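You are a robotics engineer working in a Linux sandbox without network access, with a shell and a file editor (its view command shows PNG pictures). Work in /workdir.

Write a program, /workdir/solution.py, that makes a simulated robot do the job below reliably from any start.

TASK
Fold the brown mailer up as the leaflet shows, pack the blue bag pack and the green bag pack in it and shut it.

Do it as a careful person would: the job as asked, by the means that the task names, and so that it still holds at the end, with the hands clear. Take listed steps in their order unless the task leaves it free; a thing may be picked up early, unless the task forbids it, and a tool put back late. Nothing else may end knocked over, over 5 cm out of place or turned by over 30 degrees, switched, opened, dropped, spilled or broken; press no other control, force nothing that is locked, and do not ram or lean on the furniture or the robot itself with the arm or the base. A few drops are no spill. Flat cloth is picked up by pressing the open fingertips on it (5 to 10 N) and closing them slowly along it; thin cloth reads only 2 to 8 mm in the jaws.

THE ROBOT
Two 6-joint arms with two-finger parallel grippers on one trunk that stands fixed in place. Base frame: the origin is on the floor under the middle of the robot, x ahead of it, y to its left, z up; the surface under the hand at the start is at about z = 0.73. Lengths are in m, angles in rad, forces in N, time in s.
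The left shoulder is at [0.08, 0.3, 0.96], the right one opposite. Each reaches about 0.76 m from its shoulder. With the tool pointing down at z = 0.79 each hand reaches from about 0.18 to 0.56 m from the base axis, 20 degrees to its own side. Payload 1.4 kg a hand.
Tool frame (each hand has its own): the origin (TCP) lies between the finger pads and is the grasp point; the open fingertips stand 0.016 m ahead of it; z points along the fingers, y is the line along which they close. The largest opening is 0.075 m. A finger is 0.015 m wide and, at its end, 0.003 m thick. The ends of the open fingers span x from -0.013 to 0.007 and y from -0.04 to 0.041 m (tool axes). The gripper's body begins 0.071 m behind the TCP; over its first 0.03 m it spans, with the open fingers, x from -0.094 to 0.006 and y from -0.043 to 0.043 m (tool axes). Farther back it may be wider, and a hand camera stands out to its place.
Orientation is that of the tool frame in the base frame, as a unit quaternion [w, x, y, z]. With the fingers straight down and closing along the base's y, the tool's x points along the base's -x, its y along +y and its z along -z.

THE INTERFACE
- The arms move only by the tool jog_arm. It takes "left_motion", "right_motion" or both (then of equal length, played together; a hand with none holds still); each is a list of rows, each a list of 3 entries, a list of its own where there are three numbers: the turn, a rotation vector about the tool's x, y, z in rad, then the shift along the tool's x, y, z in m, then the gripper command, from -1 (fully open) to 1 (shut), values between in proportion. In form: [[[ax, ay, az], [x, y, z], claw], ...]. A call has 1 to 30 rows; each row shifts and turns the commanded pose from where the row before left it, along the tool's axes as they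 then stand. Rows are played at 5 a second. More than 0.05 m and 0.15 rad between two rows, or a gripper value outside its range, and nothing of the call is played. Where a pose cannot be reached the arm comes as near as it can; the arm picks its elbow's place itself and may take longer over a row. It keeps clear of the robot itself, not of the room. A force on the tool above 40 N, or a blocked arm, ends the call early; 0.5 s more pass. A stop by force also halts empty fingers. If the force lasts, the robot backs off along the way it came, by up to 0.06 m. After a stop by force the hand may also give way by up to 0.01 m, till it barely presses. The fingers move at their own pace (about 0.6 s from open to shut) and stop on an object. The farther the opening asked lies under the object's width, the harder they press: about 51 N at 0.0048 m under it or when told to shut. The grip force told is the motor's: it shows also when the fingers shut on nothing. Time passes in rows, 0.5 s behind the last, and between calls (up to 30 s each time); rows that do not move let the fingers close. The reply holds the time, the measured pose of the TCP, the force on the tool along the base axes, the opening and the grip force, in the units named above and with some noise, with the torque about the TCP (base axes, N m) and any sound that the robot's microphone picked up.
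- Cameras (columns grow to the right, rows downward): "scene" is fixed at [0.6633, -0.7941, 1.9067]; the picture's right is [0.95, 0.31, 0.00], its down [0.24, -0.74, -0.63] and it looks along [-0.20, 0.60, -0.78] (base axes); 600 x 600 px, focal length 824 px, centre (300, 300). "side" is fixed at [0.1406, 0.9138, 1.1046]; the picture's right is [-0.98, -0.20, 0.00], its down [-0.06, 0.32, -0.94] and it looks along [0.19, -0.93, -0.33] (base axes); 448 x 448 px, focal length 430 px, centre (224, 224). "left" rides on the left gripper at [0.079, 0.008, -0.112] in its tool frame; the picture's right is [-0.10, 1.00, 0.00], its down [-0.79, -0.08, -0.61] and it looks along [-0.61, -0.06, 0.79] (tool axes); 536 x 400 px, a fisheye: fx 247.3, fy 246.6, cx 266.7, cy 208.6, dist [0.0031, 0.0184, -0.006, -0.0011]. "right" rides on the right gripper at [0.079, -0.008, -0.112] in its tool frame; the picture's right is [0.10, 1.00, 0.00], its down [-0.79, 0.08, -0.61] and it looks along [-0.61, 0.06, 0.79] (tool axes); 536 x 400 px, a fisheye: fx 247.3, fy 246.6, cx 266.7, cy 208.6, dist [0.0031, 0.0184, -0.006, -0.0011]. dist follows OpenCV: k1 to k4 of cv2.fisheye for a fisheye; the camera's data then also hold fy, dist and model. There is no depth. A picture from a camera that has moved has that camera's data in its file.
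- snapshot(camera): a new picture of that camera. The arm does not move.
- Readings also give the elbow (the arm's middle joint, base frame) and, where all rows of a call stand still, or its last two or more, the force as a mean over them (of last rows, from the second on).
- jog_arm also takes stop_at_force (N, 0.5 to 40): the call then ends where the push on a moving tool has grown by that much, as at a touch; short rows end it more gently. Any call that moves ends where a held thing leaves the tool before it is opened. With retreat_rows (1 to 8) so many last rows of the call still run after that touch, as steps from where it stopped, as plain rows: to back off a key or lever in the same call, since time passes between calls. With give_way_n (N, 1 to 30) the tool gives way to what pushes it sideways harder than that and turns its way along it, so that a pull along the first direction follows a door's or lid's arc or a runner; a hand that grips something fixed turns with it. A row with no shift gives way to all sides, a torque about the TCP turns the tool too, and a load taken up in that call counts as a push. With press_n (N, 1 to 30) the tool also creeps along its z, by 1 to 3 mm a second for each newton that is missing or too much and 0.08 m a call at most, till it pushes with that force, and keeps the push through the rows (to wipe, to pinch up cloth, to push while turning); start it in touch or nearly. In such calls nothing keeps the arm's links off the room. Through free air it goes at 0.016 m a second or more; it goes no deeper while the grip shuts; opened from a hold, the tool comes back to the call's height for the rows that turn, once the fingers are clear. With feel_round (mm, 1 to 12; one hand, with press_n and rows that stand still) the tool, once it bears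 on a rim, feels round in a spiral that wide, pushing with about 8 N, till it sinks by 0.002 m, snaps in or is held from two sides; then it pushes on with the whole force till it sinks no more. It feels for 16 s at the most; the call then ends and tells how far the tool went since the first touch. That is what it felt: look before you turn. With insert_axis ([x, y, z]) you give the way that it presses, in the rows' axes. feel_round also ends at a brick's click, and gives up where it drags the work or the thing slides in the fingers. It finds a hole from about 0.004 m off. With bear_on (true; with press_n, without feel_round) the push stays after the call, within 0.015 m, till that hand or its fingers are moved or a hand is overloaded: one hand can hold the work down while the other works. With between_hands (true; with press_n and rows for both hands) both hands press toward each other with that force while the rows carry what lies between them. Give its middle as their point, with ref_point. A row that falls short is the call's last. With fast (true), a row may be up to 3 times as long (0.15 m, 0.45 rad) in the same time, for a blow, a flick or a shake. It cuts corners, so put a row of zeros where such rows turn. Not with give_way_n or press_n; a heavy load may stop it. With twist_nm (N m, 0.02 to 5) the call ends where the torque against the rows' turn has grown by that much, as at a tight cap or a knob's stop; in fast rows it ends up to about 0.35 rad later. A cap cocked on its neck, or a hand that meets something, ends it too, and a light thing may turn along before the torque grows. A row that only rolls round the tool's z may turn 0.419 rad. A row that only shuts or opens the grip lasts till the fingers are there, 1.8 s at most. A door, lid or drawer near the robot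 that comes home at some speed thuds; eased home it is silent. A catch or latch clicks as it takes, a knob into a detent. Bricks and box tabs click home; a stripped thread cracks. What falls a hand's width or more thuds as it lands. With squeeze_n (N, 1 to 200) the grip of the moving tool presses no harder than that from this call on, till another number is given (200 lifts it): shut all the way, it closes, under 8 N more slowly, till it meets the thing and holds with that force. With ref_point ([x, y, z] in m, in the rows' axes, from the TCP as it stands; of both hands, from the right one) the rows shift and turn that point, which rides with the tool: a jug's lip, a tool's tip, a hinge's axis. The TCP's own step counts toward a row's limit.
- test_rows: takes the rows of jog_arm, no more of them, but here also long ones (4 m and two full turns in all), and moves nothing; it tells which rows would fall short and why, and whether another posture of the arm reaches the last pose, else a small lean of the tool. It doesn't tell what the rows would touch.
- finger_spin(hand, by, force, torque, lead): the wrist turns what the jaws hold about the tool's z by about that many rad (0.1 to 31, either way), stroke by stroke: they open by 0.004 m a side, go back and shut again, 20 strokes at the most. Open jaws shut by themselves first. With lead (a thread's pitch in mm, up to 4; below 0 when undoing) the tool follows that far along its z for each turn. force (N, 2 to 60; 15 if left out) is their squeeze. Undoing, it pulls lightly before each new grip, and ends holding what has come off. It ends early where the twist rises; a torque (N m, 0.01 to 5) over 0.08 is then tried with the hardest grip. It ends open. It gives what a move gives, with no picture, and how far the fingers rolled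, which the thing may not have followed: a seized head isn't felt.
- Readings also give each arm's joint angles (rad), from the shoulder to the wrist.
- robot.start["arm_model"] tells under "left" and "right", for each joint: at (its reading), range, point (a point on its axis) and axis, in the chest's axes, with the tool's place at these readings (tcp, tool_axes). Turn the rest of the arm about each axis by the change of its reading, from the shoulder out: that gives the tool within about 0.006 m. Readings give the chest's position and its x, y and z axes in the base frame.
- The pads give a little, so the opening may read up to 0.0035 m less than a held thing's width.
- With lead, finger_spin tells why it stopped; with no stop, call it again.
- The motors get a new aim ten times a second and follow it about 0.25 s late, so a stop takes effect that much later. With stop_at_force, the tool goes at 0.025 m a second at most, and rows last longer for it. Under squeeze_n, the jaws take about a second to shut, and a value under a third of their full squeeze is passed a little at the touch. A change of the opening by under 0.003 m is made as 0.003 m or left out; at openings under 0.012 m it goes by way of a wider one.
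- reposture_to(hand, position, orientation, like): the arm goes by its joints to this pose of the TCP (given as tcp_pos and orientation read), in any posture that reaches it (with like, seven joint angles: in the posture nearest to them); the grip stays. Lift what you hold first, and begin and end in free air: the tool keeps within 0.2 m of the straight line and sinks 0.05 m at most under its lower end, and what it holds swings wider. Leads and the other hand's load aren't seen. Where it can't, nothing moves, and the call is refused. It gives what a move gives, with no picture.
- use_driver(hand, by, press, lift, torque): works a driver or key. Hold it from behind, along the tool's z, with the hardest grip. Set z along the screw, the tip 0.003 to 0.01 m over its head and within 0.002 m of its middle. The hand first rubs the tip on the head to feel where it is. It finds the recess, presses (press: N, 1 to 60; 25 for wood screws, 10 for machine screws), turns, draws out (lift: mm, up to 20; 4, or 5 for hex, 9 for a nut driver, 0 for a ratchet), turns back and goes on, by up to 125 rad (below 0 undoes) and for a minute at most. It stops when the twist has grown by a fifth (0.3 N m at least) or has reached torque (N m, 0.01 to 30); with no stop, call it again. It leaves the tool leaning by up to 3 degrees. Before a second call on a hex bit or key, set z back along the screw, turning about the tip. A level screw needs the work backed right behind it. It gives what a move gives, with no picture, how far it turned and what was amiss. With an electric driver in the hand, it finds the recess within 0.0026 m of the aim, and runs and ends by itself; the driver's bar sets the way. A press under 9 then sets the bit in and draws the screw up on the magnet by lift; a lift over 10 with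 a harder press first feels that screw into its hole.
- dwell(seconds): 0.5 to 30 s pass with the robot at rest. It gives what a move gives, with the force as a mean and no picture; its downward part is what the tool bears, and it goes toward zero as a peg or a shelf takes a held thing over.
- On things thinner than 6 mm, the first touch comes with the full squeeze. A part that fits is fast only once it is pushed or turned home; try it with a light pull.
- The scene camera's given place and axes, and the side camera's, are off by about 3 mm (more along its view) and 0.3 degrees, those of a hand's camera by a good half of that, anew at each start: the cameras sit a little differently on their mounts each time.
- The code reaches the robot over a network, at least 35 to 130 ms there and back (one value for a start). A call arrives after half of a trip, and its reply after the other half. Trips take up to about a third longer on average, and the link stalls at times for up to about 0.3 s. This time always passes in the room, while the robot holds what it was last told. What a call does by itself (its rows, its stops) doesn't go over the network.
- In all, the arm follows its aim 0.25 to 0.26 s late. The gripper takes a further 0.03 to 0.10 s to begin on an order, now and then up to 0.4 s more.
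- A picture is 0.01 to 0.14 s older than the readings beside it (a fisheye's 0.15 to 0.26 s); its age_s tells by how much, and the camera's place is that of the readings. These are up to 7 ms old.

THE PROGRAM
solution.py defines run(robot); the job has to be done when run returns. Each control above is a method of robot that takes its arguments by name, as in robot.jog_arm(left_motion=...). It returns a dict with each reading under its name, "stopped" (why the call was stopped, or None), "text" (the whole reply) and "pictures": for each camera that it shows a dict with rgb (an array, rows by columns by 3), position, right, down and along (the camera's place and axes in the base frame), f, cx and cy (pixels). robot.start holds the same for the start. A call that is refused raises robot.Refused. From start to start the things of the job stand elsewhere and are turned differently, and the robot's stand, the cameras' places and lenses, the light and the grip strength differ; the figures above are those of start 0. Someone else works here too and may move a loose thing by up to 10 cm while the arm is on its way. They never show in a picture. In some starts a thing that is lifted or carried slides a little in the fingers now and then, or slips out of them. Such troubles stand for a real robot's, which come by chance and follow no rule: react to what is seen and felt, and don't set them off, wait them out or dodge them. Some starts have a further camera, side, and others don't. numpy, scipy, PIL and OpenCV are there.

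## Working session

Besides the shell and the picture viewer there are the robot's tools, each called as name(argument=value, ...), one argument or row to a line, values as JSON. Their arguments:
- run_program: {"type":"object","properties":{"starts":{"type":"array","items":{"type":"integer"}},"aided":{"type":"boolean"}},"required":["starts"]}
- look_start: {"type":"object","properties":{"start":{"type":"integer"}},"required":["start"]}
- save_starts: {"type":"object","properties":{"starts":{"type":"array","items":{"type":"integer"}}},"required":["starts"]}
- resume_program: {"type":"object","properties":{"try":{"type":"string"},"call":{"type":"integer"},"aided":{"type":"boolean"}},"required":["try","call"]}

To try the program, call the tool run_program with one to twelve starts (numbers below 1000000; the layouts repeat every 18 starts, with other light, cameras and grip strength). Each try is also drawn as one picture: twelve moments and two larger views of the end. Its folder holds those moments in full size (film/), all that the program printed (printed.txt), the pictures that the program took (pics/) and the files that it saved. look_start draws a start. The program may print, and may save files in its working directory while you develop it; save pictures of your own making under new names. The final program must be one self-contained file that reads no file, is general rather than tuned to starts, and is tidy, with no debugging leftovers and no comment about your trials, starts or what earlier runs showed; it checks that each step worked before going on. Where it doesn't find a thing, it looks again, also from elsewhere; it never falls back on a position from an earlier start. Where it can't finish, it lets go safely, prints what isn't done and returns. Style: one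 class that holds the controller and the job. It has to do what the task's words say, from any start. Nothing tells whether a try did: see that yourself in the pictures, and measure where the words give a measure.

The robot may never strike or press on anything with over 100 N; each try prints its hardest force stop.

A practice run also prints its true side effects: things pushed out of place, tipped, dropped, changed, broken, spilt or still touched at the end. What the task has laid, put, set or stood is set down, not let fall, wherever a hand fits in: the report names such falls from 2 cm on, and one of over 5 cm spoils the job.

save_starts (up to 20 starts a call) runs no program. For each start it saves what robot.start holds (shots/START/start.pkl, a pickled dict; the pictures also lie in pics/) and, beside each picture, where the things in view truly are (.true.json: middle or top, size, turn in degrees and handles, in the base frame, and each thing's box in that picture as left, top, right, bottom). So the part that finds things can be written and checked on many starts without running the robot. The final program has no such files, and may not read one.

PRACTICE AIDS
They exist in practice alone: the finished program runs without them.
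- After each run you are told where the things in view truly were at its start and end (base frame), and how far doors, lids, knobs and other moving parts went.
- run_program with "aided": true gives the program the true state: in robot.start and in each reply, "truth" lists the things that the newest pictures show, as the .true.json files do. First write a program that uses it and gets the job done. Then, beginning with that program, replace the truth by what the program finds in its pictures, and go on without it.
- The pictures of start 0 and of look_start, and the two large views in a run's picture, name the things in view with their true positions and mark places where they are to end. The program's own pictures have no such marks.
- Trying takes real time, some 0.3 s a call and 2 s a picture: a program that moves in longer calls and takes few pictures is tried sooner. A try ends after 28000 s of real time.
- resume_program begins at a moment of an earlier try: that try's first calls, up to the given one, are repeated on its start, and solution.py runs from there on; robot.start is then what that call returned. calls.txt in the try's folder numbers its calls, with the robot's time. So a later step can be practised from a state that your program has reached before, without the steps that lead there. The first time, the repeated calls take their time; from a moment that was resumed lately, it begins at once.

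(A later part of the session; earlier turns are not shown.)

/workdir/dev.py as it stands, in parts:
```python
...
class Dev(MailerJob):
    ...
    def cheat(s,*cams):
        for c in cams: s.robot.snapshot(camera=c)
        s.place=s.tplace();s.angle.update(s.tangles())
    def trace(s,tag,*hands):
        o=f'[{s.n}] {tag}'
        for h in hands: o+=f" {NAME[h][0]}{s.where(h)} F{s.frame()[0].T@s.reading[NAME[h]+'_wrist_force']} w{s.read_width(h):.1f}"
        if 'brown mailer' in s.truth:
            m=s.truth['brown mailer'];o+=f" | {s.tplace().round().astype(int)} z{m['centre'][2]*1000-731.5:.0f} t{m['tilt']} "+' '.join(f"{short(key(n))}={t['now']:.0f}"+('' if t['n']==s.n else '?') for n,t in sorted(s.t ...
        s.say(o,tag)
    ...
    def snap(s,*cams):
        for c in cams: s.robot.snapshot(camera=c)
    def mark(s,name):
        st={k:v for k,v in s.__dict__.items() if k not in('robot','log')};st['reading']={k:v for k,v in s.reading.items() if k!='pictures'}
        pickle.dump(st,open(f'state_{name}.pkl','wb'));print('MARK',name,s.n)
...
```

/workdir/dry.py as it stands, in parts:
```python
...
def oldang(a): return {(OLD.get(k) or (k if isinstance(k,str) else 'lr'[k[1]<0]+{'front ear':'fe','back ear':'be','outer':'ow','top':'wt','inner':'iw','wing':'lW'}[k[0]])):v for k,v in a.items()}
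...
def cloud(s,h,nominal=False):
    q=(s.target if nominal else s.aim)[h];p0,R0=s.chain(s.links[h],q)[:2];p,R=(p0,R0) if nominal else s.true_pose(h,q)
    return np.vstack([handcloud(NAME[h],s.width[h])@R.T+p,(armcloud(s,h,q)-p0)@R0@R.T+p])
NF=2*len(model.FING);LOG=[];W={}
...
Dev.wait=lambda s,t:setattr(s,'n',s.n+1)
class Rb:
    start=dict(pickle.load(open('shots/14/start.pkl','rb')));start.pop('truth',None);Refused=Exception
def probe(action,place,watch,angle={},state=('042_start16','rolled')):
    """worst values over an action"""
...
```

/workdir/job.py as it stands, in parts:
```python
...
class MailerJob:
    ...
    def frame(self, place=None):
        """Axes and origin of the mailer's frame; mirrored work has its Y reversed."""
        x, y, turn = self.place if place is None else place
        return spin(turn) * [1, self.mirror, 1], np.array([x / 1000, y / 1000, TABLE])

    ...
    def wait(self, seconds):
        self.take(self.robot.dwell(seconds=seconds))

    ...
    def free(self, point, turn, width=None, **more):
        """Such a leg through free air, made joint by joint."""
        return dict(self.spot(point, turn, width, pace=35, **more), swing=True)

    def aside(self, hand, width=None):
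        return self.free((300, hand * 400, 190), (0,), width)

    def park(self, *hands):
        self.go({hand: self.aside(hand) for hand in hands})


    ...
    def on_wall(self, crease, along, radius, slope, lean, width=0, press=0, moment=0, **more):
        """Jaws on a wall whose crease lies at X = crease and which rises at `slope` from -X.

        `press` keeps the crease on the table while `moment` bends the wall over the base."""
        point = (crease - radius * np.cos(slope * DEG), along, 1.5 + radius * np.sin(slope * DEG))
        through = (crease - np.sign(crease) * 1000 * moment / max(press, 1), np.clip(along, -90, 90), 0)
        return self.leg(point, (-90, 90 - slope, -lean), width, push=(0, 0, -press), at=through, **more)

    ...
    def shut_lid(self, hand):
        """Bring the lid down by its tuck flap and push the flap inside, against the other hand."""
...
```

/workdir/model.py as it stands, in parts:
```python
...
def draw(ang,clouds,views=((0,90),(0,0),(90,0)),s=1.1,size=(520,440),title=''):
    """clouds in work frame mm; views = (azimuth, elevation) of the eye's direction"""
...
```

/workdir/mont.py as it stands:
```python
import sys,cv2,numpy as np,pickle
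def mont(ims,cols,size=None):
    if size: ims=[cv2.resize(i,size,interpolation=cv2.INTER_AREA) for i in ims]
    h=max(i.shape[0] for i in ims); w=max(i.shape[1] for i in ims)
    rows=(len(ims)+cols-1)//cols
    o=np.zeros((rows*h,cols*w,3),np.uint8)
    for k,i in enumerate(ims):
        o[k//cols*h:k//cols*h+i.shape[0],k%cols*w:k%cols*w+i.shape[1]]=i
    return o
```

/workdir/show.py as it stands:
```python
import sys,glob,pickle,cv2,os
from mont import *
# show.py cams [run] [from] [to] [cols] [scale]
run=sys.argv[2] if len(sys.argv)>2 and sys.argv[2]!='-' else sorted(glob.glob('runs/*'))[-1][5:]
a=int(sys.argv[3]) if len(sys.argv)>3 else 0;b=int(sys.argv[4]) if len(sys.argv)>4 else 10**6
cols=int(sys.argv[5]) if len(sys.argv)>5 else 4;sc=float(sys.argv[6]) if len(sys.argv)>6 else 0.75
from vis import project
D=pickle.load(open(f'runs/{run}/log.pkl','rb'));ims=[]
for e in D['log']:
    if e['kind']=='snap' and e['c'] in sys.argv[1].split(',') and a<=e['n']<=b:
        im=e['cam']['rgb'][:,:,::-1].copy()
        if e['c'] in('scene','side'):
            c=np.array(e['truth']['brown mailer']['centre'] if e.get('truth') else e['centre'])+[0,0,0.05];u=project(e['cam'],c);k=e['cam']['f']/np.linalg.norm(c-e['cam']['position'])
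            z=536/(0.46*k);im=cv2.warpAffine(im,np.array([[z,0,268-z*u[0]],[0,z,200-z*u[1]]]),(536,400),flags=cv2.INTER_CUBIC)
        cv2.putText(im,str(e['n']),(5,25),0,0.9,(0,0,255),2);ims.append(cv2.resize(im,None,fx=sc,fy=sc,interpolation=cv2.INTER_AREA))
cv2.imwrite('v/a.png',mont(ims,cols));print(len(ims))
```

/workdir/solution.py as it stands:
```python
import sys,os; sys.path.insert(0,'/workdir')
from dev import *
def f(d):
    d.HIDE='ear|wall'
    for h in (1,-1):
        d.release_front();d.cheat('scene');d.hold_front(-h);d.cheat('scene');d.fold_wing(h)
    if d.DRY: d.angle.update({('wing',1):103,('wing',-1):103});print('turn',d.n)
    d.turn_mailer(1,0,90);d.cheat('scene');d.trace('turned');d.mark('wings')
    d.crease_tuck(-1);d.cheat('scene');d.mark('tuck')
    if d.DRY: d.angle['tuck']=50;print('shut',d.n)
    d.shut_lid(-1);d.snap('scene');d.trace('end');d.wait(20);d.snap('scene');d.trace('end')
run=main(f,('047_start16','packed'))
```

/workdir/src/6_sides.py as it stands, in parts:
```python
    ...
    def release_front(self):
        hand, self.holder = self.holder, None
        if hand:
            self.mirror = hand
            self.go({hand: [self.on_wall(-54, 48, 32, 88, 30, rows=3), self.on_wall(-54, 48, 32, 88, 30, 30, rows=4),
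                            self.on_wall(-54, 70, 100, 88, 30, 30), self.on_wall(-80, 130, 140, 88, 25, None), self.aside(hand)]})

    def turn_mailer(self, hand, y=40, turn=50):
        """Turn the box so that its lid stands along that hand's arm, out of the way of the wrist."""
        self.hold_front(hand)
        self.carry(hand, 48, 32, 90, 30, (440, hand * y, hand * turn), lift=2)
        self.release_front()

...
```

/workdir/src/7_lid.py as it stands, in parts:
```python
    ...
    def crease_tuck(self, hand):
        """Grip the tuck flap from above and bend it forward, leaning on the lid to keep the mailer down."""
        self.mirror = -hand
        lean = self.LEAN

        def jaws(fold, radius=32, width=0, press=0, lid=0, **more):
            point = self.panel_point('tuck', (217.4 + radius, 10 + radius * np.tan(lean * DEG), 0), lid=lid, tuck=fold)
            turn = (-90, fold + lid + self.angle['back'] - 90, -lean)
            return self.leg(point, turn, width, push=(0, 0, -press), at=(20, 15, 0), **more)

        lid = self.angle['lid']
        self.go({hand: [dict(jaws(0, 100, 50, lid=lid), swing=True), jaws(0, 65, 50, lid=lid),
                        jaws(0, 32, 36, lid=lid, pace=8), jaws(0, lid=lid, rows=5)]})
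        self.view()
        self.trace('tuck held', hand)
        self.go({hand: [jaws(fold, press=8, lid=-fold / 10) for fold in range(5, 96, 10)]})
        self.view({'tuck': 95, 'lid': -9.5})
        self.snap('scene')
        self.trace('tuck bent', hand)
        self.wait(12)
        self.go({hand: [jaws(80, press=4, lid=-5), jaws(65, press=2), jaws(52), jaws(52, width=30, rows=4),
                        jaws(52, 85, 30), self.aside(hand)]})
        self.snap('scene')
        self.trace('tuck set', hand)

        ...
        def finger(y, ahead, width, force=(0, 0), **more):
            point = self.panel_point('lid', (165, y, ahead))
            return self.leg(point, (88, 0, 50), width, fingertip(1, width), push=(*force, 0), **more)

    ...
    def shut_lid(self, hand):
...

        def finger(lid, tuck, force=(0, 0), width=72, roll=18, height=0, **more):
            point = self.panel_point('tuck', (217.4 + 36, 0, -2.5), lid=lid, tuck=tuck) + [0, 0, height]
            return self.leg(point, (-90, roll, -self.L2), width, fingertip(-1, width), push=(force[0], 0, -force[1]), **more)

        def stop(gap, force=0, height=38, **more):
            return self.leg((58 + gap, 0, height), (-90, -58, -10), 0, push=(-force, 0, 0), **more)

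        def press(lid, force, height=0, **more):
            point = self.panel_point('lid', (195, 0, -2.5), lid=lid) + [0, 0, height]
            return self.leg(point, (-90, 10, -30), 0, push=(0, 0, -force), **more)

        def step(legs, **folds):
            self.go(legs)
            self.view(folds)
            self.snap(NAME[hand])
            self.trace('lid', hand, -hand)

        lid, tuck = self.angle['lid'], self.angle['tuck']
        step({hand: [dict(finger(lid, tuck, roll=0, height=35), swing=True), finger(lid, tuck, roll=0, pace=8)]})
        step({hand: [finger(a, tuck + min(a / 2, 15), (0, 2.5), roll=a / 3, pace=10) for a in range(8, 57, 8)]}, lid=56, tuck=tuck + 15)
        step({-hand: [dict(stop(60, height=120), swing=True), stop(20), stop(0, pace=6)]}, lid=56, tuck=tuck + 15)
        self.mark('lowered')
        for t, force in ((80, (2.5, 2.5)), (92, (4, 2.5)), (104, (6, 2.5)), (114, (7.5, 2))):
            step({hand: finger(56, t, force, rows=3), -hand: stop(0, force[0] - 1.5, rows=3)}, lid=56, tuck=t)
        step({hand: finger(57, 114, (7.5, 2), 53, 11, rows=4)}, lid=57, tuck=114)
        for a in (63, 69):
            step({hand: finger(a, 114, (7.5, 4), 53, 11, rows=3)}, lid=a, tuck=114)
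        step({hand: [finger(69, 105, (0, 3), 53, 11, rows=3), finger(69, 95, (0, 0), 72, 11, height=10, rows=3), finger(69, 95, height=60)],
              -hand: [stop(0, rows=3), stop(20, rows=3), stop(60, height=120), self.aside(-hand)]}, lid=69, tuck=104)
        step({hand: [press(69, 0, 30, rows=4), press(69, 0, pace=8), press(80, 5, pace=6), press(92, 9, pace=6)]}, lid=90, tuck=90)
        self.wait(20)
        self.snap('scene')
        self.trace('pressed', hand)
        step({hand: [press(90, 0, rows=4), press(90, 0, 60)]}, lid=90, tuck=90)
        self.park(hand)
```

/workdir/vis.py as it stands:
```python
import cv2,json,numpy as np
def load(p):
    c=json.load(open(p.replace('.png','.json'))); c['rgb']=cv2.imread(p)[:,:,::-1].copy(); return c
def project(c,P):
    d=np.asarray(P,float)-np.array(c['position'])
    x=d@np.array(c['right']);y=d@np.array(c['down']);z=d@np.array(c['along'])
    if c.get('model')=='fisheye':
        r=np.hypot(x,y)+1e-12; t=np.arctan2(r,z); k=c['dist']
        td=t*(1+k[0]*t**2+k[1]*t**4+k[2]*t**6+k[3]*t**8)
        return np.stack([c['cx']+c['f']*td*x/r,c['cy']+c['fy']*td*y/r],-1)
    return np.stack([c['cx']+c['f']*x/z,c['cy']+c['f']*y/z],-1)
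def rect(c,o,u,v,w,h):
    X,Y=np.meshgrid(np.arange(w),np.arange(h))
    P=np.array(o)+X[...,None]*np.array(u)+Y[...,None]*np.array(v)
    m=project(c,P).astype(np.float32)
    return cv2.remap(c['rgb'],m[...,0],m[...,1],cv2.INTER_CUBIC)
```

```bash
cd /workdir && cat > t1.py <<'E'
from dry import *
import dry
Dev.snap=lambda *a:None
A={('wing',1):103,('wing',-1):103}
Dev.L2=30
def act(d):
    def tr(*a):
        m,d.mirror=d.mirror,1;R,t=d.frame();d.mirror=m
        C=[(cloud(d,h,True)-t)@R*1000 for h in(1,-1)];dd,i=cKDTree(C[0]).query(C[1]);j=dd.argmin()
        print(round(dd[j]),C[1][j].round(),j,len(C[1]),NF,C[0][i[j]].round(),i[j]);LOG.append(draw(oldang({**d.angle,'lid':56,'tuck':110}),C))
    d.trace=tr;d.shut_lid(-1)
probe(act,(440,-60,100),None,{**A,'tuck':50})
cv2.imwrite('v/a.png',np.vstack(LOG[6:8]))
E
python t1.py
```

```text
278 [156.  -4. 380.] 4876 6166 3020 [422. -22. 301.] 3020
430 [  0. -21. 203.] 1041 6166 3020 [423. -23. 285.] 3023
78 [  6.  24. 102.] 7 6166 3020 [59.  9. 47.] 1609
54 [30. 27. 99.] 7 6166 3020 [74. 21. 68.] 1859
38 [44. 27. 99.] 7 6166 3020 [75. 22. 77.] 2027
21 [ 64.  20. 108.] 7 6143 3020 [82. 19. 97.] 2505
6 [ 78.  20. 126.] 65 6166 3020 [ 84.  20. 127.] 3591
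11 [63. 17. 98.] 7 6143 3020 [72. 17. 92.] 2227
7 [49. 22. 74.] 3 6166 3020 [55. 20. 70.] 1701
1 [48. 19. 66.] 1 6143 3020 [49. 18. 65.] 1629
407 [ 17.  13. 246.] 1125 6143 3020 [421. -21. 285.] 3023
426 [ -2.  -1. 238.] 4879 6166 3020 [421. -21. 285.] 3023
426 [ -2.  -1. 238.] 4879 6166 3020 [421. -21. 285.] 3023
423 [ -1. -18. 254.] 3263 6166 3020 [421. -21. 285.] 3023
```

View /workdir/v/a.png

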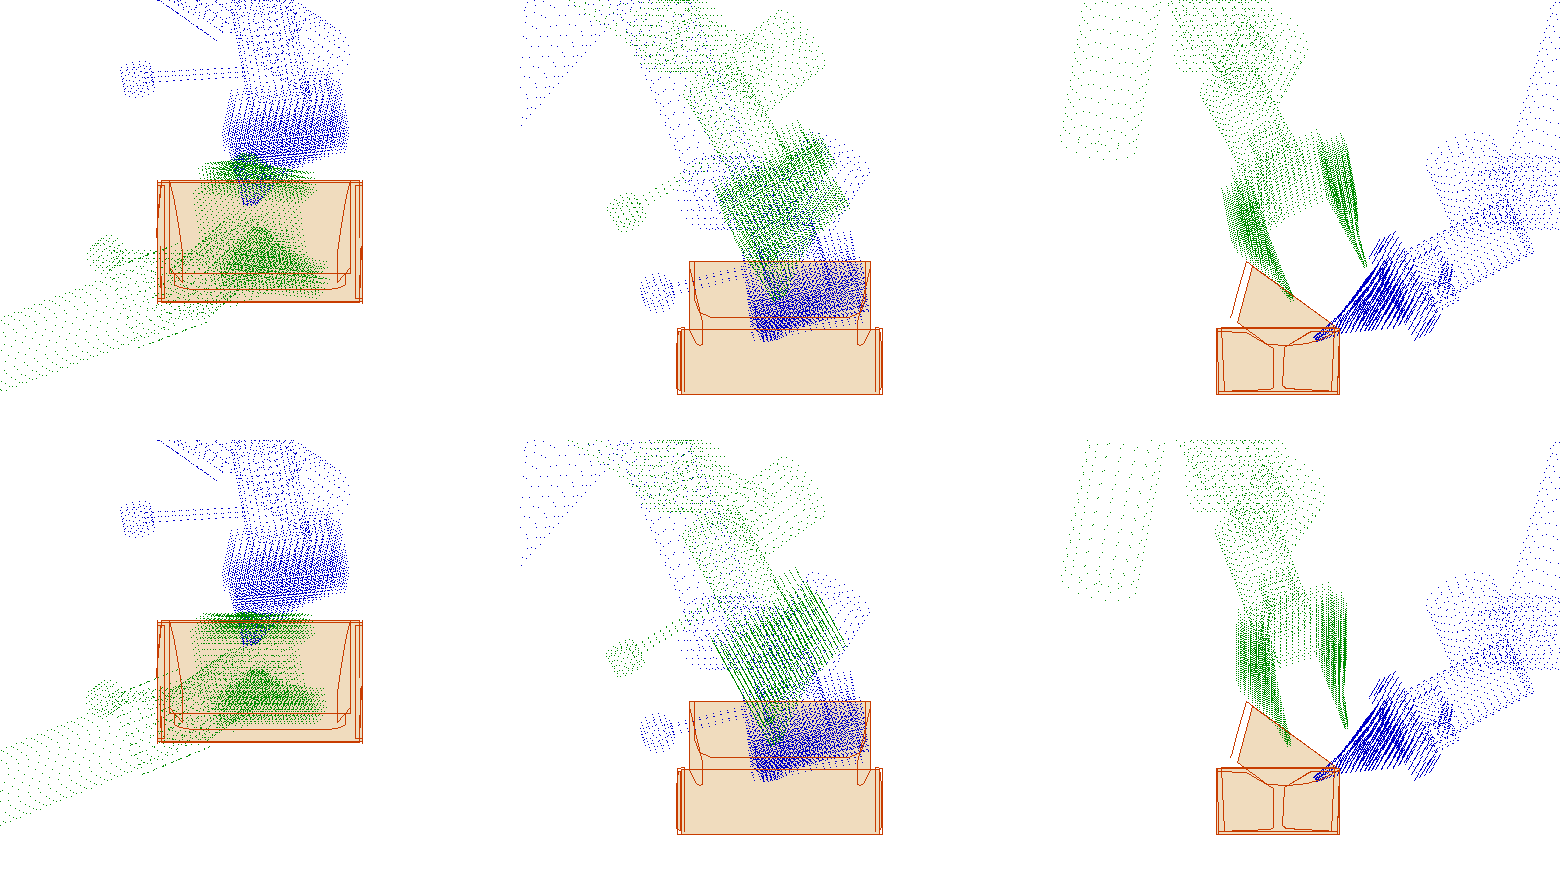

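```bash
cd /workdir && python - <<'E'
s=open('src/7_lid.py').read()
s=s.replace("(-90, -58, -10), 0, push=(-force","(-90, -66, -10), 0, push=(-force").replace("force=0, height=38","force=0, height=36")
s=s.replace("lean = self.LEAN","lean = 28").replace("-self.L2","-35").replace("width=72, roll=18","width=50, roll=20")
s=s.replace("""        step({hand: finger(57, 114, (7.5, 2), 53, 11, rows=4)}, lid=57, tuck=114)
""","").replace("(7.5, 4), 53, 11, rows=3","(7, 3.5), rows=3").replace("(114, (7.5, 2))","(114, (7, 2))").replace("force[0] - 1.5","force[0] - 2.5")
s=s.replace("[finger(69, 105, (0, 3), 53, 11, rows=3), finger(69, 95, (0, 0), 72, 11, height=10, rows=3), finger(69, 95, height=60)]","[finger(69, 108, (0, 2), rows=4), finger(69, 100, height=15, rows=3), finger(69, 95, height=60)]")
open('src/7_lid.py','w').write(s)
E
sed -i 's/turn_mailer(1,0,90)/turn_mailer(1,-55,102)/' solution.py; python dry.py -v | sed -n '/^turn/,$p' | grep call
```

```text
  call 291 (4): lim 1.08 l 3 1; hands 80 1; slab 159 4; body 93 4; tips 31 4; far -473; card 15 llW l 3;
  call 292 (4): lim 1.08 l 3 1; hands 80 1; slab 128 4; body 93 1; tips 31 1; far -473; card 15 llW l 1;
  call 293 (30): lim 0.66 l 4 29; hands 80 1; slab 56 20; body 93 30; tips 31 30; far -471; card 2 rlW l 20;
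  call 295 (37): lim -0.34 l 3 21; hands 63 20; slab 8 21; body 93 1; tips 30 4; far -490; card -1 tf l 25;
  call 297 (32): lim 0.39 r 4 1; hands 80 1; slab 155 1; body 207 27; tips 193 1; far -417; card -1 tf r 28;
  call 299 (26): lim 0.18 r 4 26; hands 80 1; slab 90 24; body 130 26; tips 148 26; far -486; card -1 tf r 1;
  call 301 (33): lim 0.24 r 4 1; hands 80 1; slab 97 1; body 134 1; tips 152 1; far -488; card 10 tf r 16;
  call 303 (27): lim 0.4 r 4 1; hands 80 1; slab 153 27; body 207 22; tips 187 27; far -456; card -1 tf r 27;
  call 304 (18): lim 0.93 r 4 1; hands 80 1; slab 121 18; body 152 18; tips 101 18; far -513; card -1 tf r 1;
  call 305 (28): lim 0.49 l 4 1; hands 80 1; slab 98 19; body 26 25; tips 30 25; far -519; card 1 bw l 28;
  call 306 (6): lim 0.55 l 4 4; hands 70 5; slab 114 6; body 27 2; tips 30 2; far -513; card 1 bw l 6;
  call 307 (6): lim 0.55 l 4 4; hands 57 6; slab 112 5; body 27 2; tips 30 2; far -512; card 1 bw l 6;
  call 308 (6): lim 0.55 l 4 4; hands 44 5; slab 111 1; body 27 2; tips 30 2; far -511; card 1 bw l 6;
  call 309 (6): lim 0.55 l 4 4; hands 36 4; slab 113 1; body 27 2; tips 30 2; far -509; card 1 bw l 6;
  call 310 (3): lim 0.94 r 3 3; hands 31 2; slab 106 3; body 121 3; tips 70 3; far -509; card 16 tf r 1;
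  call 311 (3): lim 0.93 r 3 2; hands 26 3; slab 105 3; body 111 3; tips 60 3; far -509; card 18 llW r 3;
  call 312 (44): lim 0.4 l 4 44; hands 30 1; slab 104 18; body 27 2; tips 30 2; far -519; card 1 bw l 6;
  call 313 (14): lim 1.05 r 3 1; hands 80 1; slab 101 14; body 117 14; tips 58 14; far -510; card 6 tf r 4;
  call 315 (7): lim 1.08 r 3 1; hands 80 1; slab 111 1; body 118 1; tips 59 1; far -510; card 12 tf r 7;
  call 316 (11): lim 0.38 r 4 11; hands 80 1; slab 134 11; body 189 1; tips 125 1; far -515; card 46 tf r 1;
```

```bash
cd /workdir && python - <<'E'
s=open('src/6_sides.py').read()
s=s.replace("self.on_wall(-54, 70, 100, 88, 30, 30), self.on_wall(-80, 130, 140, 88, 25, None), self.aside(hand)]})","self.on_wall(-54, 70, 100, 88, 30, 30), self.leg((-40, 150, 160), (-90, 5, -25)), self.aside(hand)]})")
open('src/6_sides.py','w').write(s)
E
sed -i 's/turn_mailer(1,-55,102)/turn_mailer(1,-50,100)/' solution.py; python dry.py -v | grep -E "call (269|270|28[0-3]|29[3-9])|REACH"
```

```text
  call 269 (18): lim 0.42 r 4 1; hands 80 1; slab 91 18; body 210 18; tips 138 18; far -414; card 24 tf r 13;
  call 270 (3): lim 0.85 r 3 3; hands 80 1; slab 75 2; body 170 3; tips 108 3; far -404; card 65 tf r 3;
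  call 281 (15): lim 0.43 l 4 1; hands 80 1; slab 143 15; body 210 15; tips 138 15; far -428; card 86 tf l 13;
  call 282 (3): lim 0.87 l 4 1; hands 80 1; slab 158 1; body 171 3; tips 109 3; far -425; card 62 tf l 3;
  call 283 (14): lim 0.99 l 6 1; hands 80 1; slab 158 3; body 93 10; tips 31 10; far -474; card 13 tf l 10;
  call 293 (30): lim 0.73 l 4 29; hands 80 1; slab 56 21; body 93 30; tips 31 30; far -471; card -1 rlW l 22;
  call 295 (32): lim 0.14 l 4 17; hands 80 1; slab 70 7; body 93 1; tips 30 4; far -466; card 0 tf l 21;
  call 297 (33): lim 0.39 r 4 1; hands 80 1; slab 153 1; body 206 26; tips 193 1; far -419; card -1 tf r 29;
  call 299 (28): lim 0.16 r 4 28; hands 80 1; slab 87 26; body 130 28; tips 148 28; far -484; card -1 tf r 1;
```

resume_program(
  try="047_start16",
  call=268,
  aided=true,
)

```text
start 16: the program ran to its end; ended at 930 s after 37 calls; force stops 0; side effects: none; picture: runs/052_start16/film.png
truly, at the start (base frame, m): brown mailer middle [0.508, -0.143, 0.731], turned 29.0 degrees; blue bag pack middle [0.609, 0.276, 0.738], turned 138.0 degrees; brown mailer inside top [0.506, -0.139, 0.733], turned 29.0 degrees; green bag pack middle [0.58, -0.358, 0.738], turned -87.0 degrees; brown mailer left inner wall middle [0.344, -0.235, 0.731], turned to -0.0 degrees (shut 90.0, open 0.0); brown mailer left front ear middle [0.449, -0.27, 0.731], turned to -0.0 degrees (shut 90.0, open 0.0); brown mailer left wall top middle [0.372, -0.219, 0.731], turned to -0.0 degrees (shut 90.0, open 0.0); brown mailer left outer wall middle [0.401, -0.203, 0.731], turned to -0.0 degrees (shut 90.0, open 0.0)
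truly, at the end (base frame, m): brown mailer middle [0.422, 0.015, 0.731], turned -24.0 degrees; blue bag pack middle [0.431, 0.026, 0.741], turned 153.0 degrees; brown mailer inside top [0.424, 0.019, 0.733], turned -24.0 degrees; green bag pack middle [0.438, 0.034, 0.758], turned -24.0 degrees; brown mailer left lid wing middle [0.365, 0.076, 0.843], turned to 103.2 degrees (shut 90.0, open 0.0); brown mailer tuck flap middle [0.444, 0.063, 0.921], turned to -1.0 degrees (shut 90.0, open 0.0); brown mailer lid middle [0.444, 0.064, 0.843], turned to 1.2 degrees (shut 90.0, open 0.0); brown mailer left wall top middle [0.34, 0.052, 0.791], turned to 80.9 degrees (shut 90.0, open 0.0); brown mailer left outer wall middle [0.337, 0.053, 0.761], turned to 89.6 degrees (shut 90.0, open 0.0); brown mailer left inner wall middle [0.343, 0.05, 0.763], turned to 98.3 degrees (shut 90.0, open 0.0); brown mailer back wall middle [0.444, 0.065, 0.761], turned to 89.9 degrees (shut 90.0, open 0.0); brown mailer front wall middle [0.4, -0.034, 0.761], turned to 89.7 degrees (shut 90.0, open 0.0)
truly, parts that move: brown mailer left inner wall turns from 90 (shut) to 0 (open) degrees: -0 at the start, -0 to 98.3 on the way, 98.3 at the end; brown mailer left front ear turns from 90 (shut) to 0 (open) degrees: -0 at the start, -0 to -0 on the way, -0 at the end; brown mailer left wall top turns from 90 (shut) to 0 (open) degrees: -0 at the start, -0 to 80.9 on the way, 80.9 at the end; brown mailer left outer wall turns from 90 (shut) to 0 (open) degrees: -0 at the start, -0 to 89.6 on the way, 89.6 at the end; brown mailer right lid wing turns from 90 (shut) to 0 (open) degrees: -0.8 at the start, -0.8 to 172 on the way, 103.3 at the end; brown mailer right wall top turns from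 90 (shut) to 0 (open) degrees: 80.3 at the start, 80.3 to 80.3 on the way, 80.3 at the end; brown mailer right outer wall turns from 90 (shut) to 0 (open) degrees: 89.6 at the start, 89.6 to 89.6 on the way, 89.6 at the end; brown mailer right inner wall turns from 90 (shut) to 0 (open) degrees: 98.9 at the start, 98.9 to 98.9 on the way, 98.9 at the end
MARK wings 305
REACH right 10 39 [0.2 0.7 0.8 1.6 1.8 0.3]
TROUBLE reach
```

```bash
cd /workdir; cat runs/052_start16/full.txt | cut -c1-220 | tail -20; python show.py right,scene - 300 400 5 0.6
```

```text
[272] taken r[-57.4  52.5  33.1] F[0.8 6.1 3.1] w2.4 | [437 -27 -45] z0 t0 
[278] flat l[ 53.7  51.2 114.8] F[ 5.6  1.2 -0.9] w6.3 | [428   3   1] z-0 t0 Lw=172
[282] wing set l[-121.4  398.1  193.3] F[ 3.7 -0.3  1.4] w65.4 | [428   3   1] z-0 t0 Lw=104
[288] taken l[-51.9  49.8  34.3] F[-5.2  3.6  2.6] w2.5 | [428   1   1] z-0 t0 Lw=104
[294] flat r[ 52.1  49.1 113.5] F[ 1.3  1.1 -1.4] w6.4 | [428  -1   0] z0 t0 Lw=103 Rw=172
[298] wing set r[-128.3  395.   194.1] F[3.7 1.  1. ] w64.5 | [428  -1   0] z0 t0 Lw=103 Rw=104?
[305] turned | [422  15  66] z-0 t0 Lw=103 Rw=103?
[305] end l[303.  269.7 196.1] F[ 2.7 -2.7  1. ] w30.5 r[-429.9  -52.6  193.8] F[ 0.3 -2.5 -0.8] w64.5 | [422  15  66] z-0 t0 Lw=103 Rw=103?
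1
```

View /workdir/v/a.png

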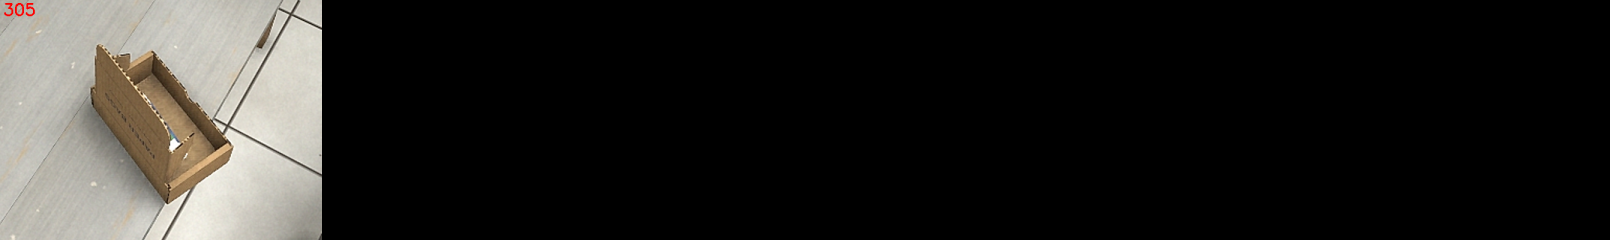

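```bash
cd /workdir && python - <<'E'
s=open('src/7_lid.py').read()
s=s.replace("(-90, -66, -10), 0, push=(-force","self.ST, 0, push=(-force").replace("lean = 28","lean = 35").replace("(-90, roll, -35)","(-90, roll, -self.L2)")
s=s.replace('''keep the mailer down."""
        self.mirror = -hand''','''keep the mailer down."""
        self.mirror = hand''')
open('src/7_lid.py','w').write(s)
s=open('src/6_sides.py').read()
s=s.replace("def turn_mailer(self, hand, y=40, turn=50):","def turn_mailer(self, hand):").replace("(440, hand * y, hand * turn), lift=2","(440, hand * 40, hand * 50), lift=2")
s=s.replace("self.leg((-40, 150, 160), (-90, 5, -25))","self.on_wall(-80, 130, 140, 88, 25, None)")
open('src/6_sides.py','w').write(s)
E
cat > t1.py <<'E'
from dry import *
import dry
Dev.snap=lambda *a:None
A={('wing',1):103,('wing',-1):103}
for pl in((450,41,48),(440,0,55)):
 for Dev.ST in((-90,-60,-10),(-60,-62,-10),(-45,-62,-10),(-60,-55,-30)):
  for Dev.L2 in(20,35,45):
    print(pl,Dev.ST,Dev.L2,'shut',probe(lambda d:d.shut_lid(-1),pl,None,{**A,'tuck':50}),W['hands'],W['body'])
E
python t1.py
```

```text
(450, 41, 48) (-90, -60, -10) 20 shut lim -1.13 l 4 148; slab 101 287; far -650; (1, 199) (40, 169)
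(450, 41, 48) (-90, -60, -10) 35 shut lim -1.13 l 4 146; slab 93 53; far -650; (1, 197) (40, 167)
(450, 41, 48) (-90, -60, -10) 45 shut lim -1.13 l 4 145; slab 76 53; far -650; (6, 196) (40, 166)
(450, 41, 48) (-60, -62, -10) 20 shut lim -1.08 r 3 30; slab 101 236; far -671; (18, 178) (33, 144)
(450, 41, 48) (-60, -62, -10) 35 shut lim -1.06 r 3 30; slab 93 53; far -671; (15, 176) (33, 142)
(450, 41, 48) (-60, -62, -10) 45 shut lim -1.05 r 3 30; slab 76 53; far -671; (11, 175) (33, 141)
(450, 41, 48) (-45, -62, -10) 20 shut lim -1.08 r 3 30; slab 101 235; far -633; (17, 177) (33, 144)
(450, 41, 48) (-45, -62, -10) 35 shut lim -1.06 r 3 30; slab 93 53; far -633; (14, 175) (33, 142)
(450, 41, 48) (-45, -62, -10) 45 shut lim -1.05 r 3 30; slab 76 53; far -633; (9, 174) (33, 141)
(450, 41, 48) (-60, -55, -30) 20 shut lim -1.08 r 3 30; slab 101 235; far -605; (13, 177) (37, 144)
(450, 41, 48) (-60, -55, -30) 35 shut lim -1.06 r 3 30; slab 93 53; far -605; (10, 175) (37, 142)
(450, 41, 48) (-60, -55, -30) 45 shut lim -1.05 r 3 30; slab 76 53; far -605; (4, 173) (37, 141)
(440, 0, 55) (-90, -60, -10) 20 shut lim -0.77 r 3 27; slab 85 230; far -665; (23, 152) (37, 128)
(440, 0, 55) (-90, -60, -10) 35 shut lim -0.76 l 4 113; slab 89 225; far -665; (21, 147) (37, 123)
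(440, 0, 55) (-90, -60, -10) 45 shut lim -0.76 l 4 109; slab 87 124; far -665; (21, 143) (37, 119)
(440, 0, 55) (-60, -62, -10) 20 shut lim -0.77 r 3 27; slab 85 208; far -635; (18, 150) (33, 117)
(440, 0, 55) (-60, -62, -10) 35 shut lim -0.65 r 3 26; slab 89 203; far -635; (15, 145) (33, 112)
(440, 0, 55) (-60, -62, -10) 45 shut lim -0.57 r 3 25; slab 87 112; far -635; (10, 141) (33, 108)
(440, 0, 55) (-45, -62, -10) 20 shut lim -0.77 r 3 27; slab 85 208; far -585; (21, 150) (33, 117)
(440, 0, 55) (-45, -62, -10) 35 shut lim -0.65 r 3 26; slab 89 203; far -585; (17, 145) (33, 112)
(440, 0, 55) (-45, -62, -10) 45 shut lim -0.57 r 3 25; slab 87 112; far -585; (12, 141) (33, 108)
(440, 0, 55) (-60, -55, -30) 20 shut lim -0.77 r 3 27; slab 85 208; far -574; (14, 150) (37, 117)
(440, 0, 55) (-60, -55, -30) 35 shut lim -0.65 r 3 26; slab 89 203; far -574; (10, 145) (37, 112)
(440, 0, 55) (-60, -55, -30) 45 shut lim -0.57 r 3 25; slab 87 112; far -574; (3, 140) (37, 108)
```

```bash
cd /workdir && python - <<'E'
s=open('src/7_lid.py').read()
s=s.replace("self.ST, 0, push=(-force","(-90, -66, -10), 0, push=(-force").replace("lean = 35","lean = 28").replace("(-90, roll, -self.L2)","(-90, roll, -35)")
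s=s.replace('''keep the mailer down."""
        self.mirror = hand''','''keep the mailer down."""
        self.mirror = -hand''')
open('src/7_lid.py','w').write(s)
s=open('src/6_sides.py').read()
s=s.replace("def turn_mailer(self, hand):","def turn_mailer(self, hand, y=40, turn=50):").replace("(440, hand * 40, hand * 50), lift=2","(440, hand * y, hand * turn), lift=2")
s=s.replace("""                            self.on_wall(-54, 70, 100, 88, 30, 30), self.on_wall(-80, 130, 140, 88, 25, None), self.aside(hand)]})""",
"""                            self.on_wall(-54, 70, 100, 88, 30, 30)]})
            around = [self.free((275, hand * y, 170), (-hand * 90,)) for y in (-40, 120)]
            self.go({hand: (around if self.place[2] * hand > 30 else [self.on_wall(-80, 130, 140, 88, 25, None)]) + [self.aside(hand)]})""")
open('src/6_sides.py','w').write(s)
s=open('dry.py').read()
s=s.replace("class Rb:","""carry0=Dev.carry
def carry(s,*a,**k):
    w,s.watch=getattr(s,'watch',None),None;carry0(s,*a,**k);s.watch=w
Dev.carry=carry
class Rb:""")
open('dry.py','w').write(s)
E
sed -i "s/d.angle.update({('wing',1):103,('wing',-1):103});print/d.angle.update({('wing',1):103,('wing',-1):103});d.watch=['l','tf','llW','rlW'];print/" solution.py
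python dry.py -v | sed -n '/^turn/,$p' | grep -E "call|REACH" | head -12
```

```text
  call 291 (4): lim 1.08 l 3 1; hands 80 1; slab 159 4; body 93 4; tips 31 4; far -473;
  call 292 (4): lim 1.08 l 3 1; hands 80 1; slab 128 4; body 93 1; tips 31 1; far -473; card 15 llW l 1;
  call 293 (30): lim 0.73 l 4 29; hands 80 1; slab 56 21; body 93 30; tips 31 30; far -471;
  call 295 (11): lim 0.45 l 4 11; hands 80 1; slab 70 7; body 93 1; tips 30 4; far -466; card 16 llW l 1;
  call 296 (24): lim 0.24 l 4 10; hands 80 1; slab 77 1; body 171 1; tips 103 1; far -431; card 26 llW l 3;
  call 298 (33): lim 0.39 r 4 1; hands 80 1; slab 153 1; body 206 26; tips 193 1; far -419; card -1 tf r 29;
  call 300 (28): lim 0.16 r 4 28; hands 80 1; slab 87 26; body 130 28; tips 148 28; far -484; card -1 tf r 1;
  call 302 (32): lim 0.23 r 4 1; hands 80 1; slab 94 1; body 135 1; tips 153 1; far -486; card 10 tf r 15;
  call 304 (27): lim 0.4 r 4 1; hands 80 1; slab 154 27; body 206 22; tips 187 27; far -458; card -1 tf r 27;
  call 305 (18): lim 0.91 r 4 1; hands 80 1; slab 118 18; body 152 18; tips 101 18; far -509; card -1 tf r 1;
  call 306 (28): lim 0.49 l 4 1; hands 80 1; slab 105 19; body 26 25; tips 30 25; far -521; card 21 l l 28;
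  call 307 (6): lim 0.6 l 4 6; hands 72 5; slab 112 5; body 27 2; tips 30 2; far -509; card 21 l l 6;
```

resume_program(
  try="047_start16",
  call=268,
  aided=true,
)

```text
start 16: the program ran to its end; ended at 1051 s after 77 calls; force stops 0; side effects: none; picture: runs/053_start16/film.png
truly, at the start (base frame, m): brown mailer middle [0.508, -0.143, 0.731], turned 29.0 degrees; blue bag pack middle [0.609, 0.276, 0.738], turned 138.0 degrees; brown mailer inside top [0.506, -0.139, 0.733], turned 29.0 degrees; green bag pack middle [0.58, -0.358, 0.738], turned -87.0 degrees; brown mailer left inner wall middle [0.344, -0.235, 0.731], turned to -0.0 degrees (shut 90.0, open 0.0); brown mailer left front ear middle [0.449, -0.27, 0.731], turned to -0.0 degrees (shut 90.0, open 0.0); brown mailer left wall top middle [0.372, -0.219, 0.731], turned to -0.0 degrees (shut 90.0, open 0.0); brown mailer left outer wall middle [0.401, -0.203, 0.731], turned to -0.0 degrees (shut 90.0, open 0.0)
truly, at the end (base frame, m): brown mailer middle [0.443, 0.002, 0.731], turned 3.0 degrees; blue bag pack middle [0.444, 0.001, 0.741], turned -180.0 degrees; brown mailer inside top [0.443, 0.006, 0.733], turned 3.0 degrees; green bag pack middle [0.447, -0.002, 0.758], turned 0.0 degrees; brown mailer tuck flap middle [0.445, -0.044, 0.861], turned to 56.0 degrees (shut 90.0, open 0.0); brown mailer back wall middle [0.44, 0.055, 0.761], turned to 91.1 degrees (shut 90.0, open 0.0); brown mailer front wall middle [0.445, -0.052, 0.761], turned to 90.6 degrees (shut 90.0, open 0.0); brown mailer left lid wing middle [0.366, -0.001, 0.814], turned to 103.2 degrees (shut 90.0, open 0.0); brown mailer lid middle [0.442, 0.018, 0.828], turned to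 43.2 degrees (shut 90.0, open 0.0); brown mailer left wall top middle [0.353, -0.002, 0.791], turned to 80.9 degrees (shut 90.0, open 0.0); brown mailer left outer wall middle [0.349, -0.002, 0.761], turned to 89.6 degrees (shut 90.0, open 0.0); brown mailer left inner wall middle [0.356, -0.002, 0.763], turned to 98.3 degrees (shut 90.0, open 0.0)
truly, parts that move: brown mailer left inner wall turns from 90 (shut) to 0 (open) degrees: -0 at the start, -0 to 98.3 on the way, 98.3 at the end; brown mailer left front ear turns from 90 (shut) to 0 (open) degrees: -0 at the start, -0 to 89.5 on the way, 89.5 at the end; brown mailer left wall top turns from 90 (shut) to 0 (open) degrees: -0 at the start, -0 to 80.9 on the way, 80.9 at the end; brown mailer left outer wall turns from 90 (shut) to 0 (open) degrees: -0 at the start, -0 to 89.6 on the way, 89.6 at the end; brown mailer right lid wing turns from 90 (shut) to 0 (open) degrees: -0.8 at the start, -0.8 to 172 on the way, 103.2 at the end; brown mailer right wall top turns from 90 (shut) to 0 (open) degrees: 80.3 at the start, 80.3 to 80.3 on the way, 80.3 at the end; brown mailer right outer wall turns from 90 (shut) to 0 (open) degrees: 89.6 at the start, 89.6 to 89.6 on the way, 89.6 at the end; brown mailer right inner wall turns from 90 (shut) to 0 (open) degrees: 98.9 at the start, 98.9 to 98.9 on the way, 98.9 at the end
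MARK wings 306
MARK tuck 315
MARK lowered 321
```

```bash
cd /workdir; cat runs/053_start16/full.txt | cut -c1-220 | tail -20; python show.py right,scene - 300 400 5 0.6
```

```text
[298] wing set r[-130.   397.6  193.6] F[3.8 1.  0.9] w65.2 | [428   1   0] z0 t0 Lw=103 Rw=104?
[306] turned | [441 -49 100] z-0 t0 Lw=103 Rw=103?
[308] tuck held r[ 52.5  30.2 196.1] F[-3.   2.8  0.4] w2.0 | [443 -49 102] z0 t0 Lw=103 Rw=103
[310] tuck bent r[ 36.   32.3 165.1] F[-0.4  4.4 10. ] w2.0 | [442 -51 100] z10 t10 Lw=103 lid=6 Rw=103 tuck=91
[314] tuck set r[-319.9  196.7  186.5] F[ 2.5  3.  -1.1] w30.0 | [447 -46 100] z-0 t0 Lw=103 Rw=103? tuck=54
[317] lid r[ 58.7   6.6 185.2] F[ 0.  -1.1  2. ] w50.0 l[467.5  74.5 192.1] F[-0.   0.9 -0.8] w30.4 | [447 -46 100] z-0 t0 Lw=103 Rw=103 tuck=54
[319] lid r[-44.1   5.2 101.9] F[-0.2  0.3  3.9] w50.0 l[467.8  74.5 192.1] F[-0.8 -0.3 -1.4] w30.4 | [447 -52 102] z-0 t0 Lw=103 lid=62 Rw=103 tuck=68
[321] lid r[-44.9   5.2 101.3] F[-0.2 -0.9  2.5] w50.0 l[58.5 -1.6 33.5] F[1.8 2.3 2.2] w0.0 | [447 -52 102] z-0 t0 Lw=103 lid=63 Rw=103 tuck=68
[323] lid r[-36.5   9.3  97.6] F[-2.  -0.4  3.5] w50.1 l[58.5 -1.9 31.4] F[2.1 1.  2.5] w0.0 | [445 -45 100] z-0 t0 Lw=103 lid=65 Rw=103 tuck=70
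[325] lid r[-27.4  12.1  91.4] F[-5.3 -0.6  3.4] w50.3 l[58.9 -1.8 31.1] F[3.7 1.9 2.3] w0.0 | [445 -44 100] z-0 t0 Lw=103 lid=64 Rw=103 tuck=90
[327] lid r[-23.   10.9  87.2] F[-8.   5.1  3.3] w50.5 l[58.9 -2.1 31. ] F[6.  1.  2.4] w0.0 | [447 -43 100] z-0 t0 Lw=103 lid=65 Rw=103 tuck=97
[329] lid r[-19.1   5.1  90.9] F[-11.1   4.4   4.1] w50.5 l[59.8 -1.5 29.5] F[6.7 1.  3.1] w0.0 | [451 -42 100] z0 t1 Lw=103 lid=65 Rw=103 tuck=97
[331] lid r[-22.7   1.6  80.1] F[-6.8  1.3  8.4] w50.5 l[60.4 -2.2 29.6] F[7.  1.4 2.9] w0.0 | [453 -40 100] z-0 t0 Lw=103 lid=70 Rw=103 tuck=93
[333] lid r[-23.8   1.7  75.3] F[-9.4  3.2 11.7] w51.0 l[60.4 -2.2 29.6] F[6.9 1.1 3.3] w0.0 | [453 -40 100] z-0 t0 Lw=103 lid=72 Rw=103 tuck=91
[335] lid r[-31.7  -3.1 140.5] F[ 0.1  1.3 -2.4] w50.0 l[463.7  57.3 188.5] F[-0.1 -0.1 -1.4] w0.0 | [453 -31 100] z-0 t0 Lw=103 lid=43 Rw=103 tuck=56
[337] lid r[-48.2  45.9  23.3] F[-0.2  0.5  3.5] w0.0 l[468.1  67.8 190.6] F[-0.   0.5 -2.3] w0.0 | [441   0  93] z-0 t0 Lw=103 lid=54 Rw=103 tuck=61
[339] pressed r[-50.2  46.8  21.1] F[0.2 0.8 2.1] w0.0 | [441   0  93] z-0 t0 Lw=103 lid=55 Rw=103 tuck=61
[341] lid r[-29.8  -7.9 130.8] F[-0.5  0.6 -1.9] w0.0 l[468.8  65.1 193.1] F[-0.7  0.1 -0.4] w0.0 | [443   2  93] z-0 t0 Lw=103 lid=43 Rw=103 tuck=56
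[343] end | [443   2  93] z-0 t0 Lw=103 lid=43 Rw=103? tuck=56
[345] end | [443   2  93] z-0 t0 Lw=103 lid=43 Rw=103? tuck=56
19
```

View /workdir/v/a.png

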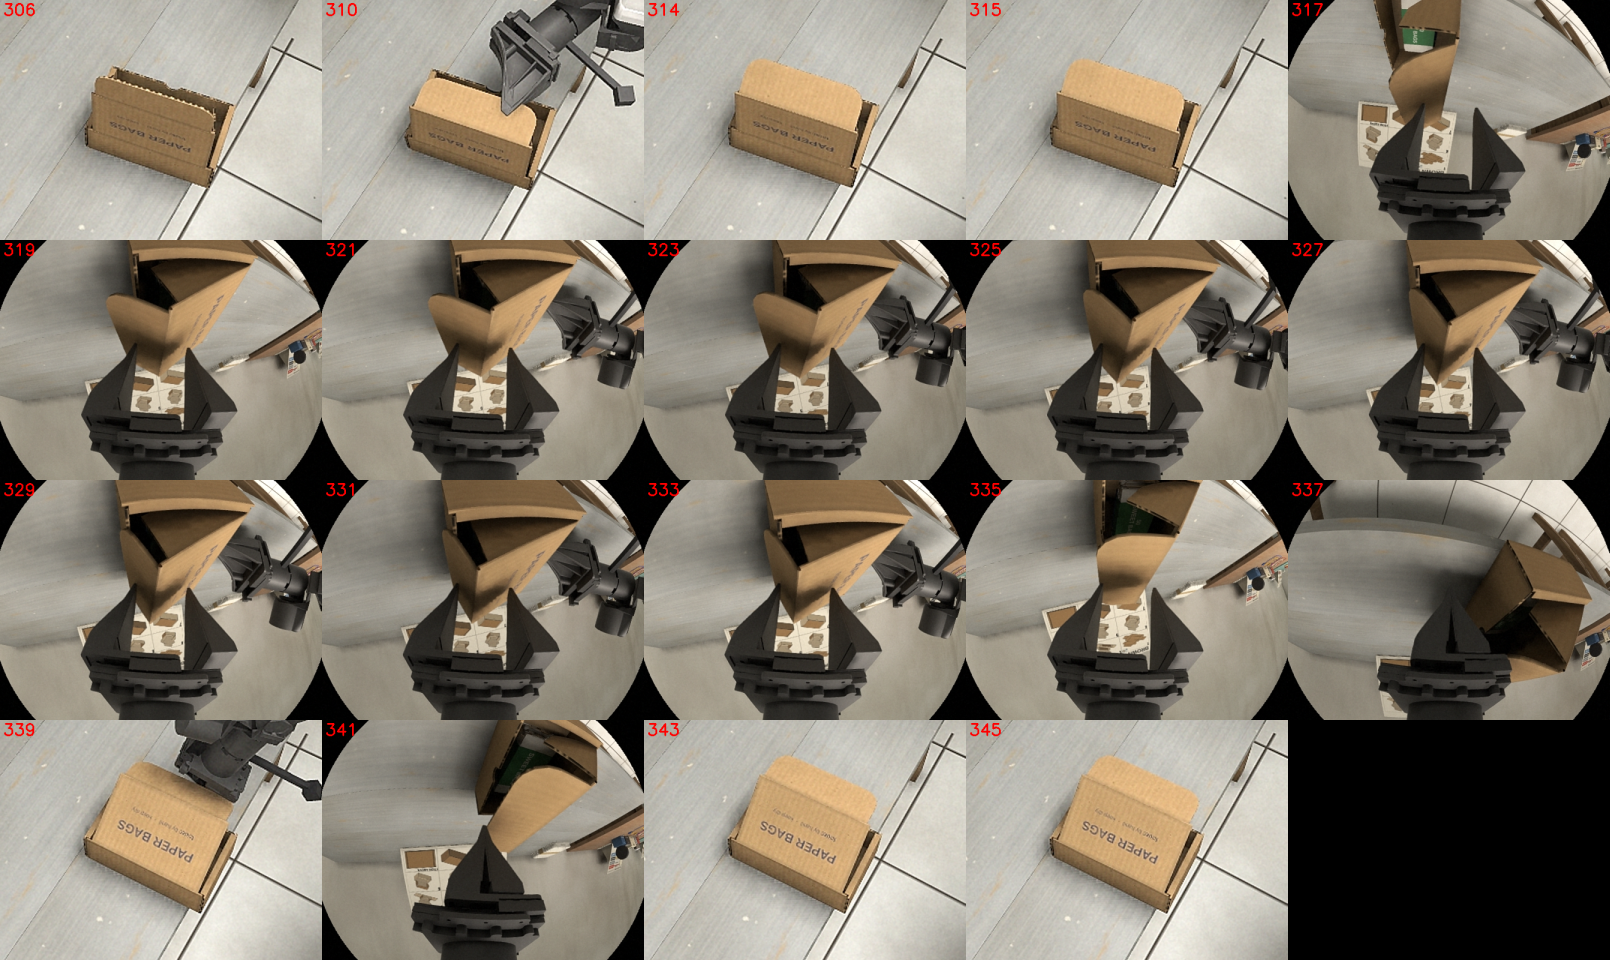

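```bash
cd /workdir && python - <<'E'
s=open('src/7_lid.py').read()
a=s.index("        lid, tuck = self.angle['lid'], self.angle['tuck']\n        step(")
s=s[:a]+'''        for level, most in self.VARIANTS:
            lid, tuck = self.angle['lid'], self.angle['tuck']
            step({hand: [dict(finger(lid, tuck, roll=lid / 3, height=35), swing=True), finger(lid, tuck, roll=lid / 3, pace=8)]})
            step({hand: [finger(a, tuck + min((a - lid) / 2, 15), (0, 1.5), roll=a / 3, pace=10) for a in np.linspace(lid, level, 7)[1:]]}, lid=level, tuck=tuck + 15)
            step({-hand: [dict(stop(60, height=120), swing=True), stop(20), stop(0, pace=6)]}, lid=level, tuck=tuck + 15)
            for t, force in ((80, (2.5, 1.5)), (92, (4, 1.5)), (104, (most - 1.5, 1.5)), (114, (most, 1))):
                step({hand: finger(level, t, force, rows=3), -hand: stop(0, force[0] - 2, rows=3)}, lid=level, tuck=t)
            for a in (55, 62, 69):
                step({hand: finger(a, 114, (most, 2.5), rows=3)}, lid=a, tuck=114)
            step({hand: [finger(69, 108, (0, 1), rows=4), finger(69, 90, height=15, rows=3), finger(69, 90, height=75)],
                  -hand: [stop(0, rows=3), stop(20, rows=3), stop(60, height=120), self.aside(-hand)]}, lid=69, tuck=104)
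            self.park(hand)
            self.cheat('scene')
            self.trace('tried')
            if self.angle['tuck'] > 85 or self.DRY:
                break
        else:
            return
        self.mark('caught')
        lid = self.angle['lid']
        step({hand: [dict(press(lid, 0, 50), swing=True), press(lid, 0, pace=8), press(80, 4, pace=6), press(92, 8, pace=6)]}, lid=90, tuck=90)
        self.wait(20)
        self.snap('scene')
        self.trace('pressed', hand)
        step({hand: [press(90, 0, rows=4), press(90, 0, 60)]}, lid=90, tuck=90)
        self.park(hand)
'''
open('src/7_lid.py','w').write(s)
E
sed -i "s/    d.shut_lid(-1)/    d.VARIANTS=[(46,7),(42,7.5),(50,6),(44,8.5)];d.shut_lid(-1)/" solution.py
python dry.py  | sed -n '/^shut/,$p' | grep -E "call|REACH" | head -22
```

```text
  call 304 (27): lim 0.4 r 4 1; hands 80 1; slab 154 27; body 206 22; tips 187 27; far -458; card -1 tf r 27;
  call 305 (16): lim 0.9 r 4 1; hands 80 1; slab 127 16; body 172 16; tips 121 16; far -507; card -1 tf r 1;
  call 309 (6): lim 0.6 l 4 6; hands 54 5; slab 117 1; body 27 2; tips 30 2; far -507; card 9 tf r 5;
  call 310 (6): lim 0.6 l 4 6; hands 41 6; slab 116 1; body 27 2; tips 30 2; far -507; card 5 tf r 5;
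  call 311 (3): lim 0.96 r 3 3; hands 39 3; slab 110 3; body 134 3; tips 84 3; far -505; card 7 tf r 1;
  call 316 (51): lim 0.41 r 4 1; hands 80 1; slab 101 51; body 117 51; tips 58 51; far -508; card -1 l r 27;
```

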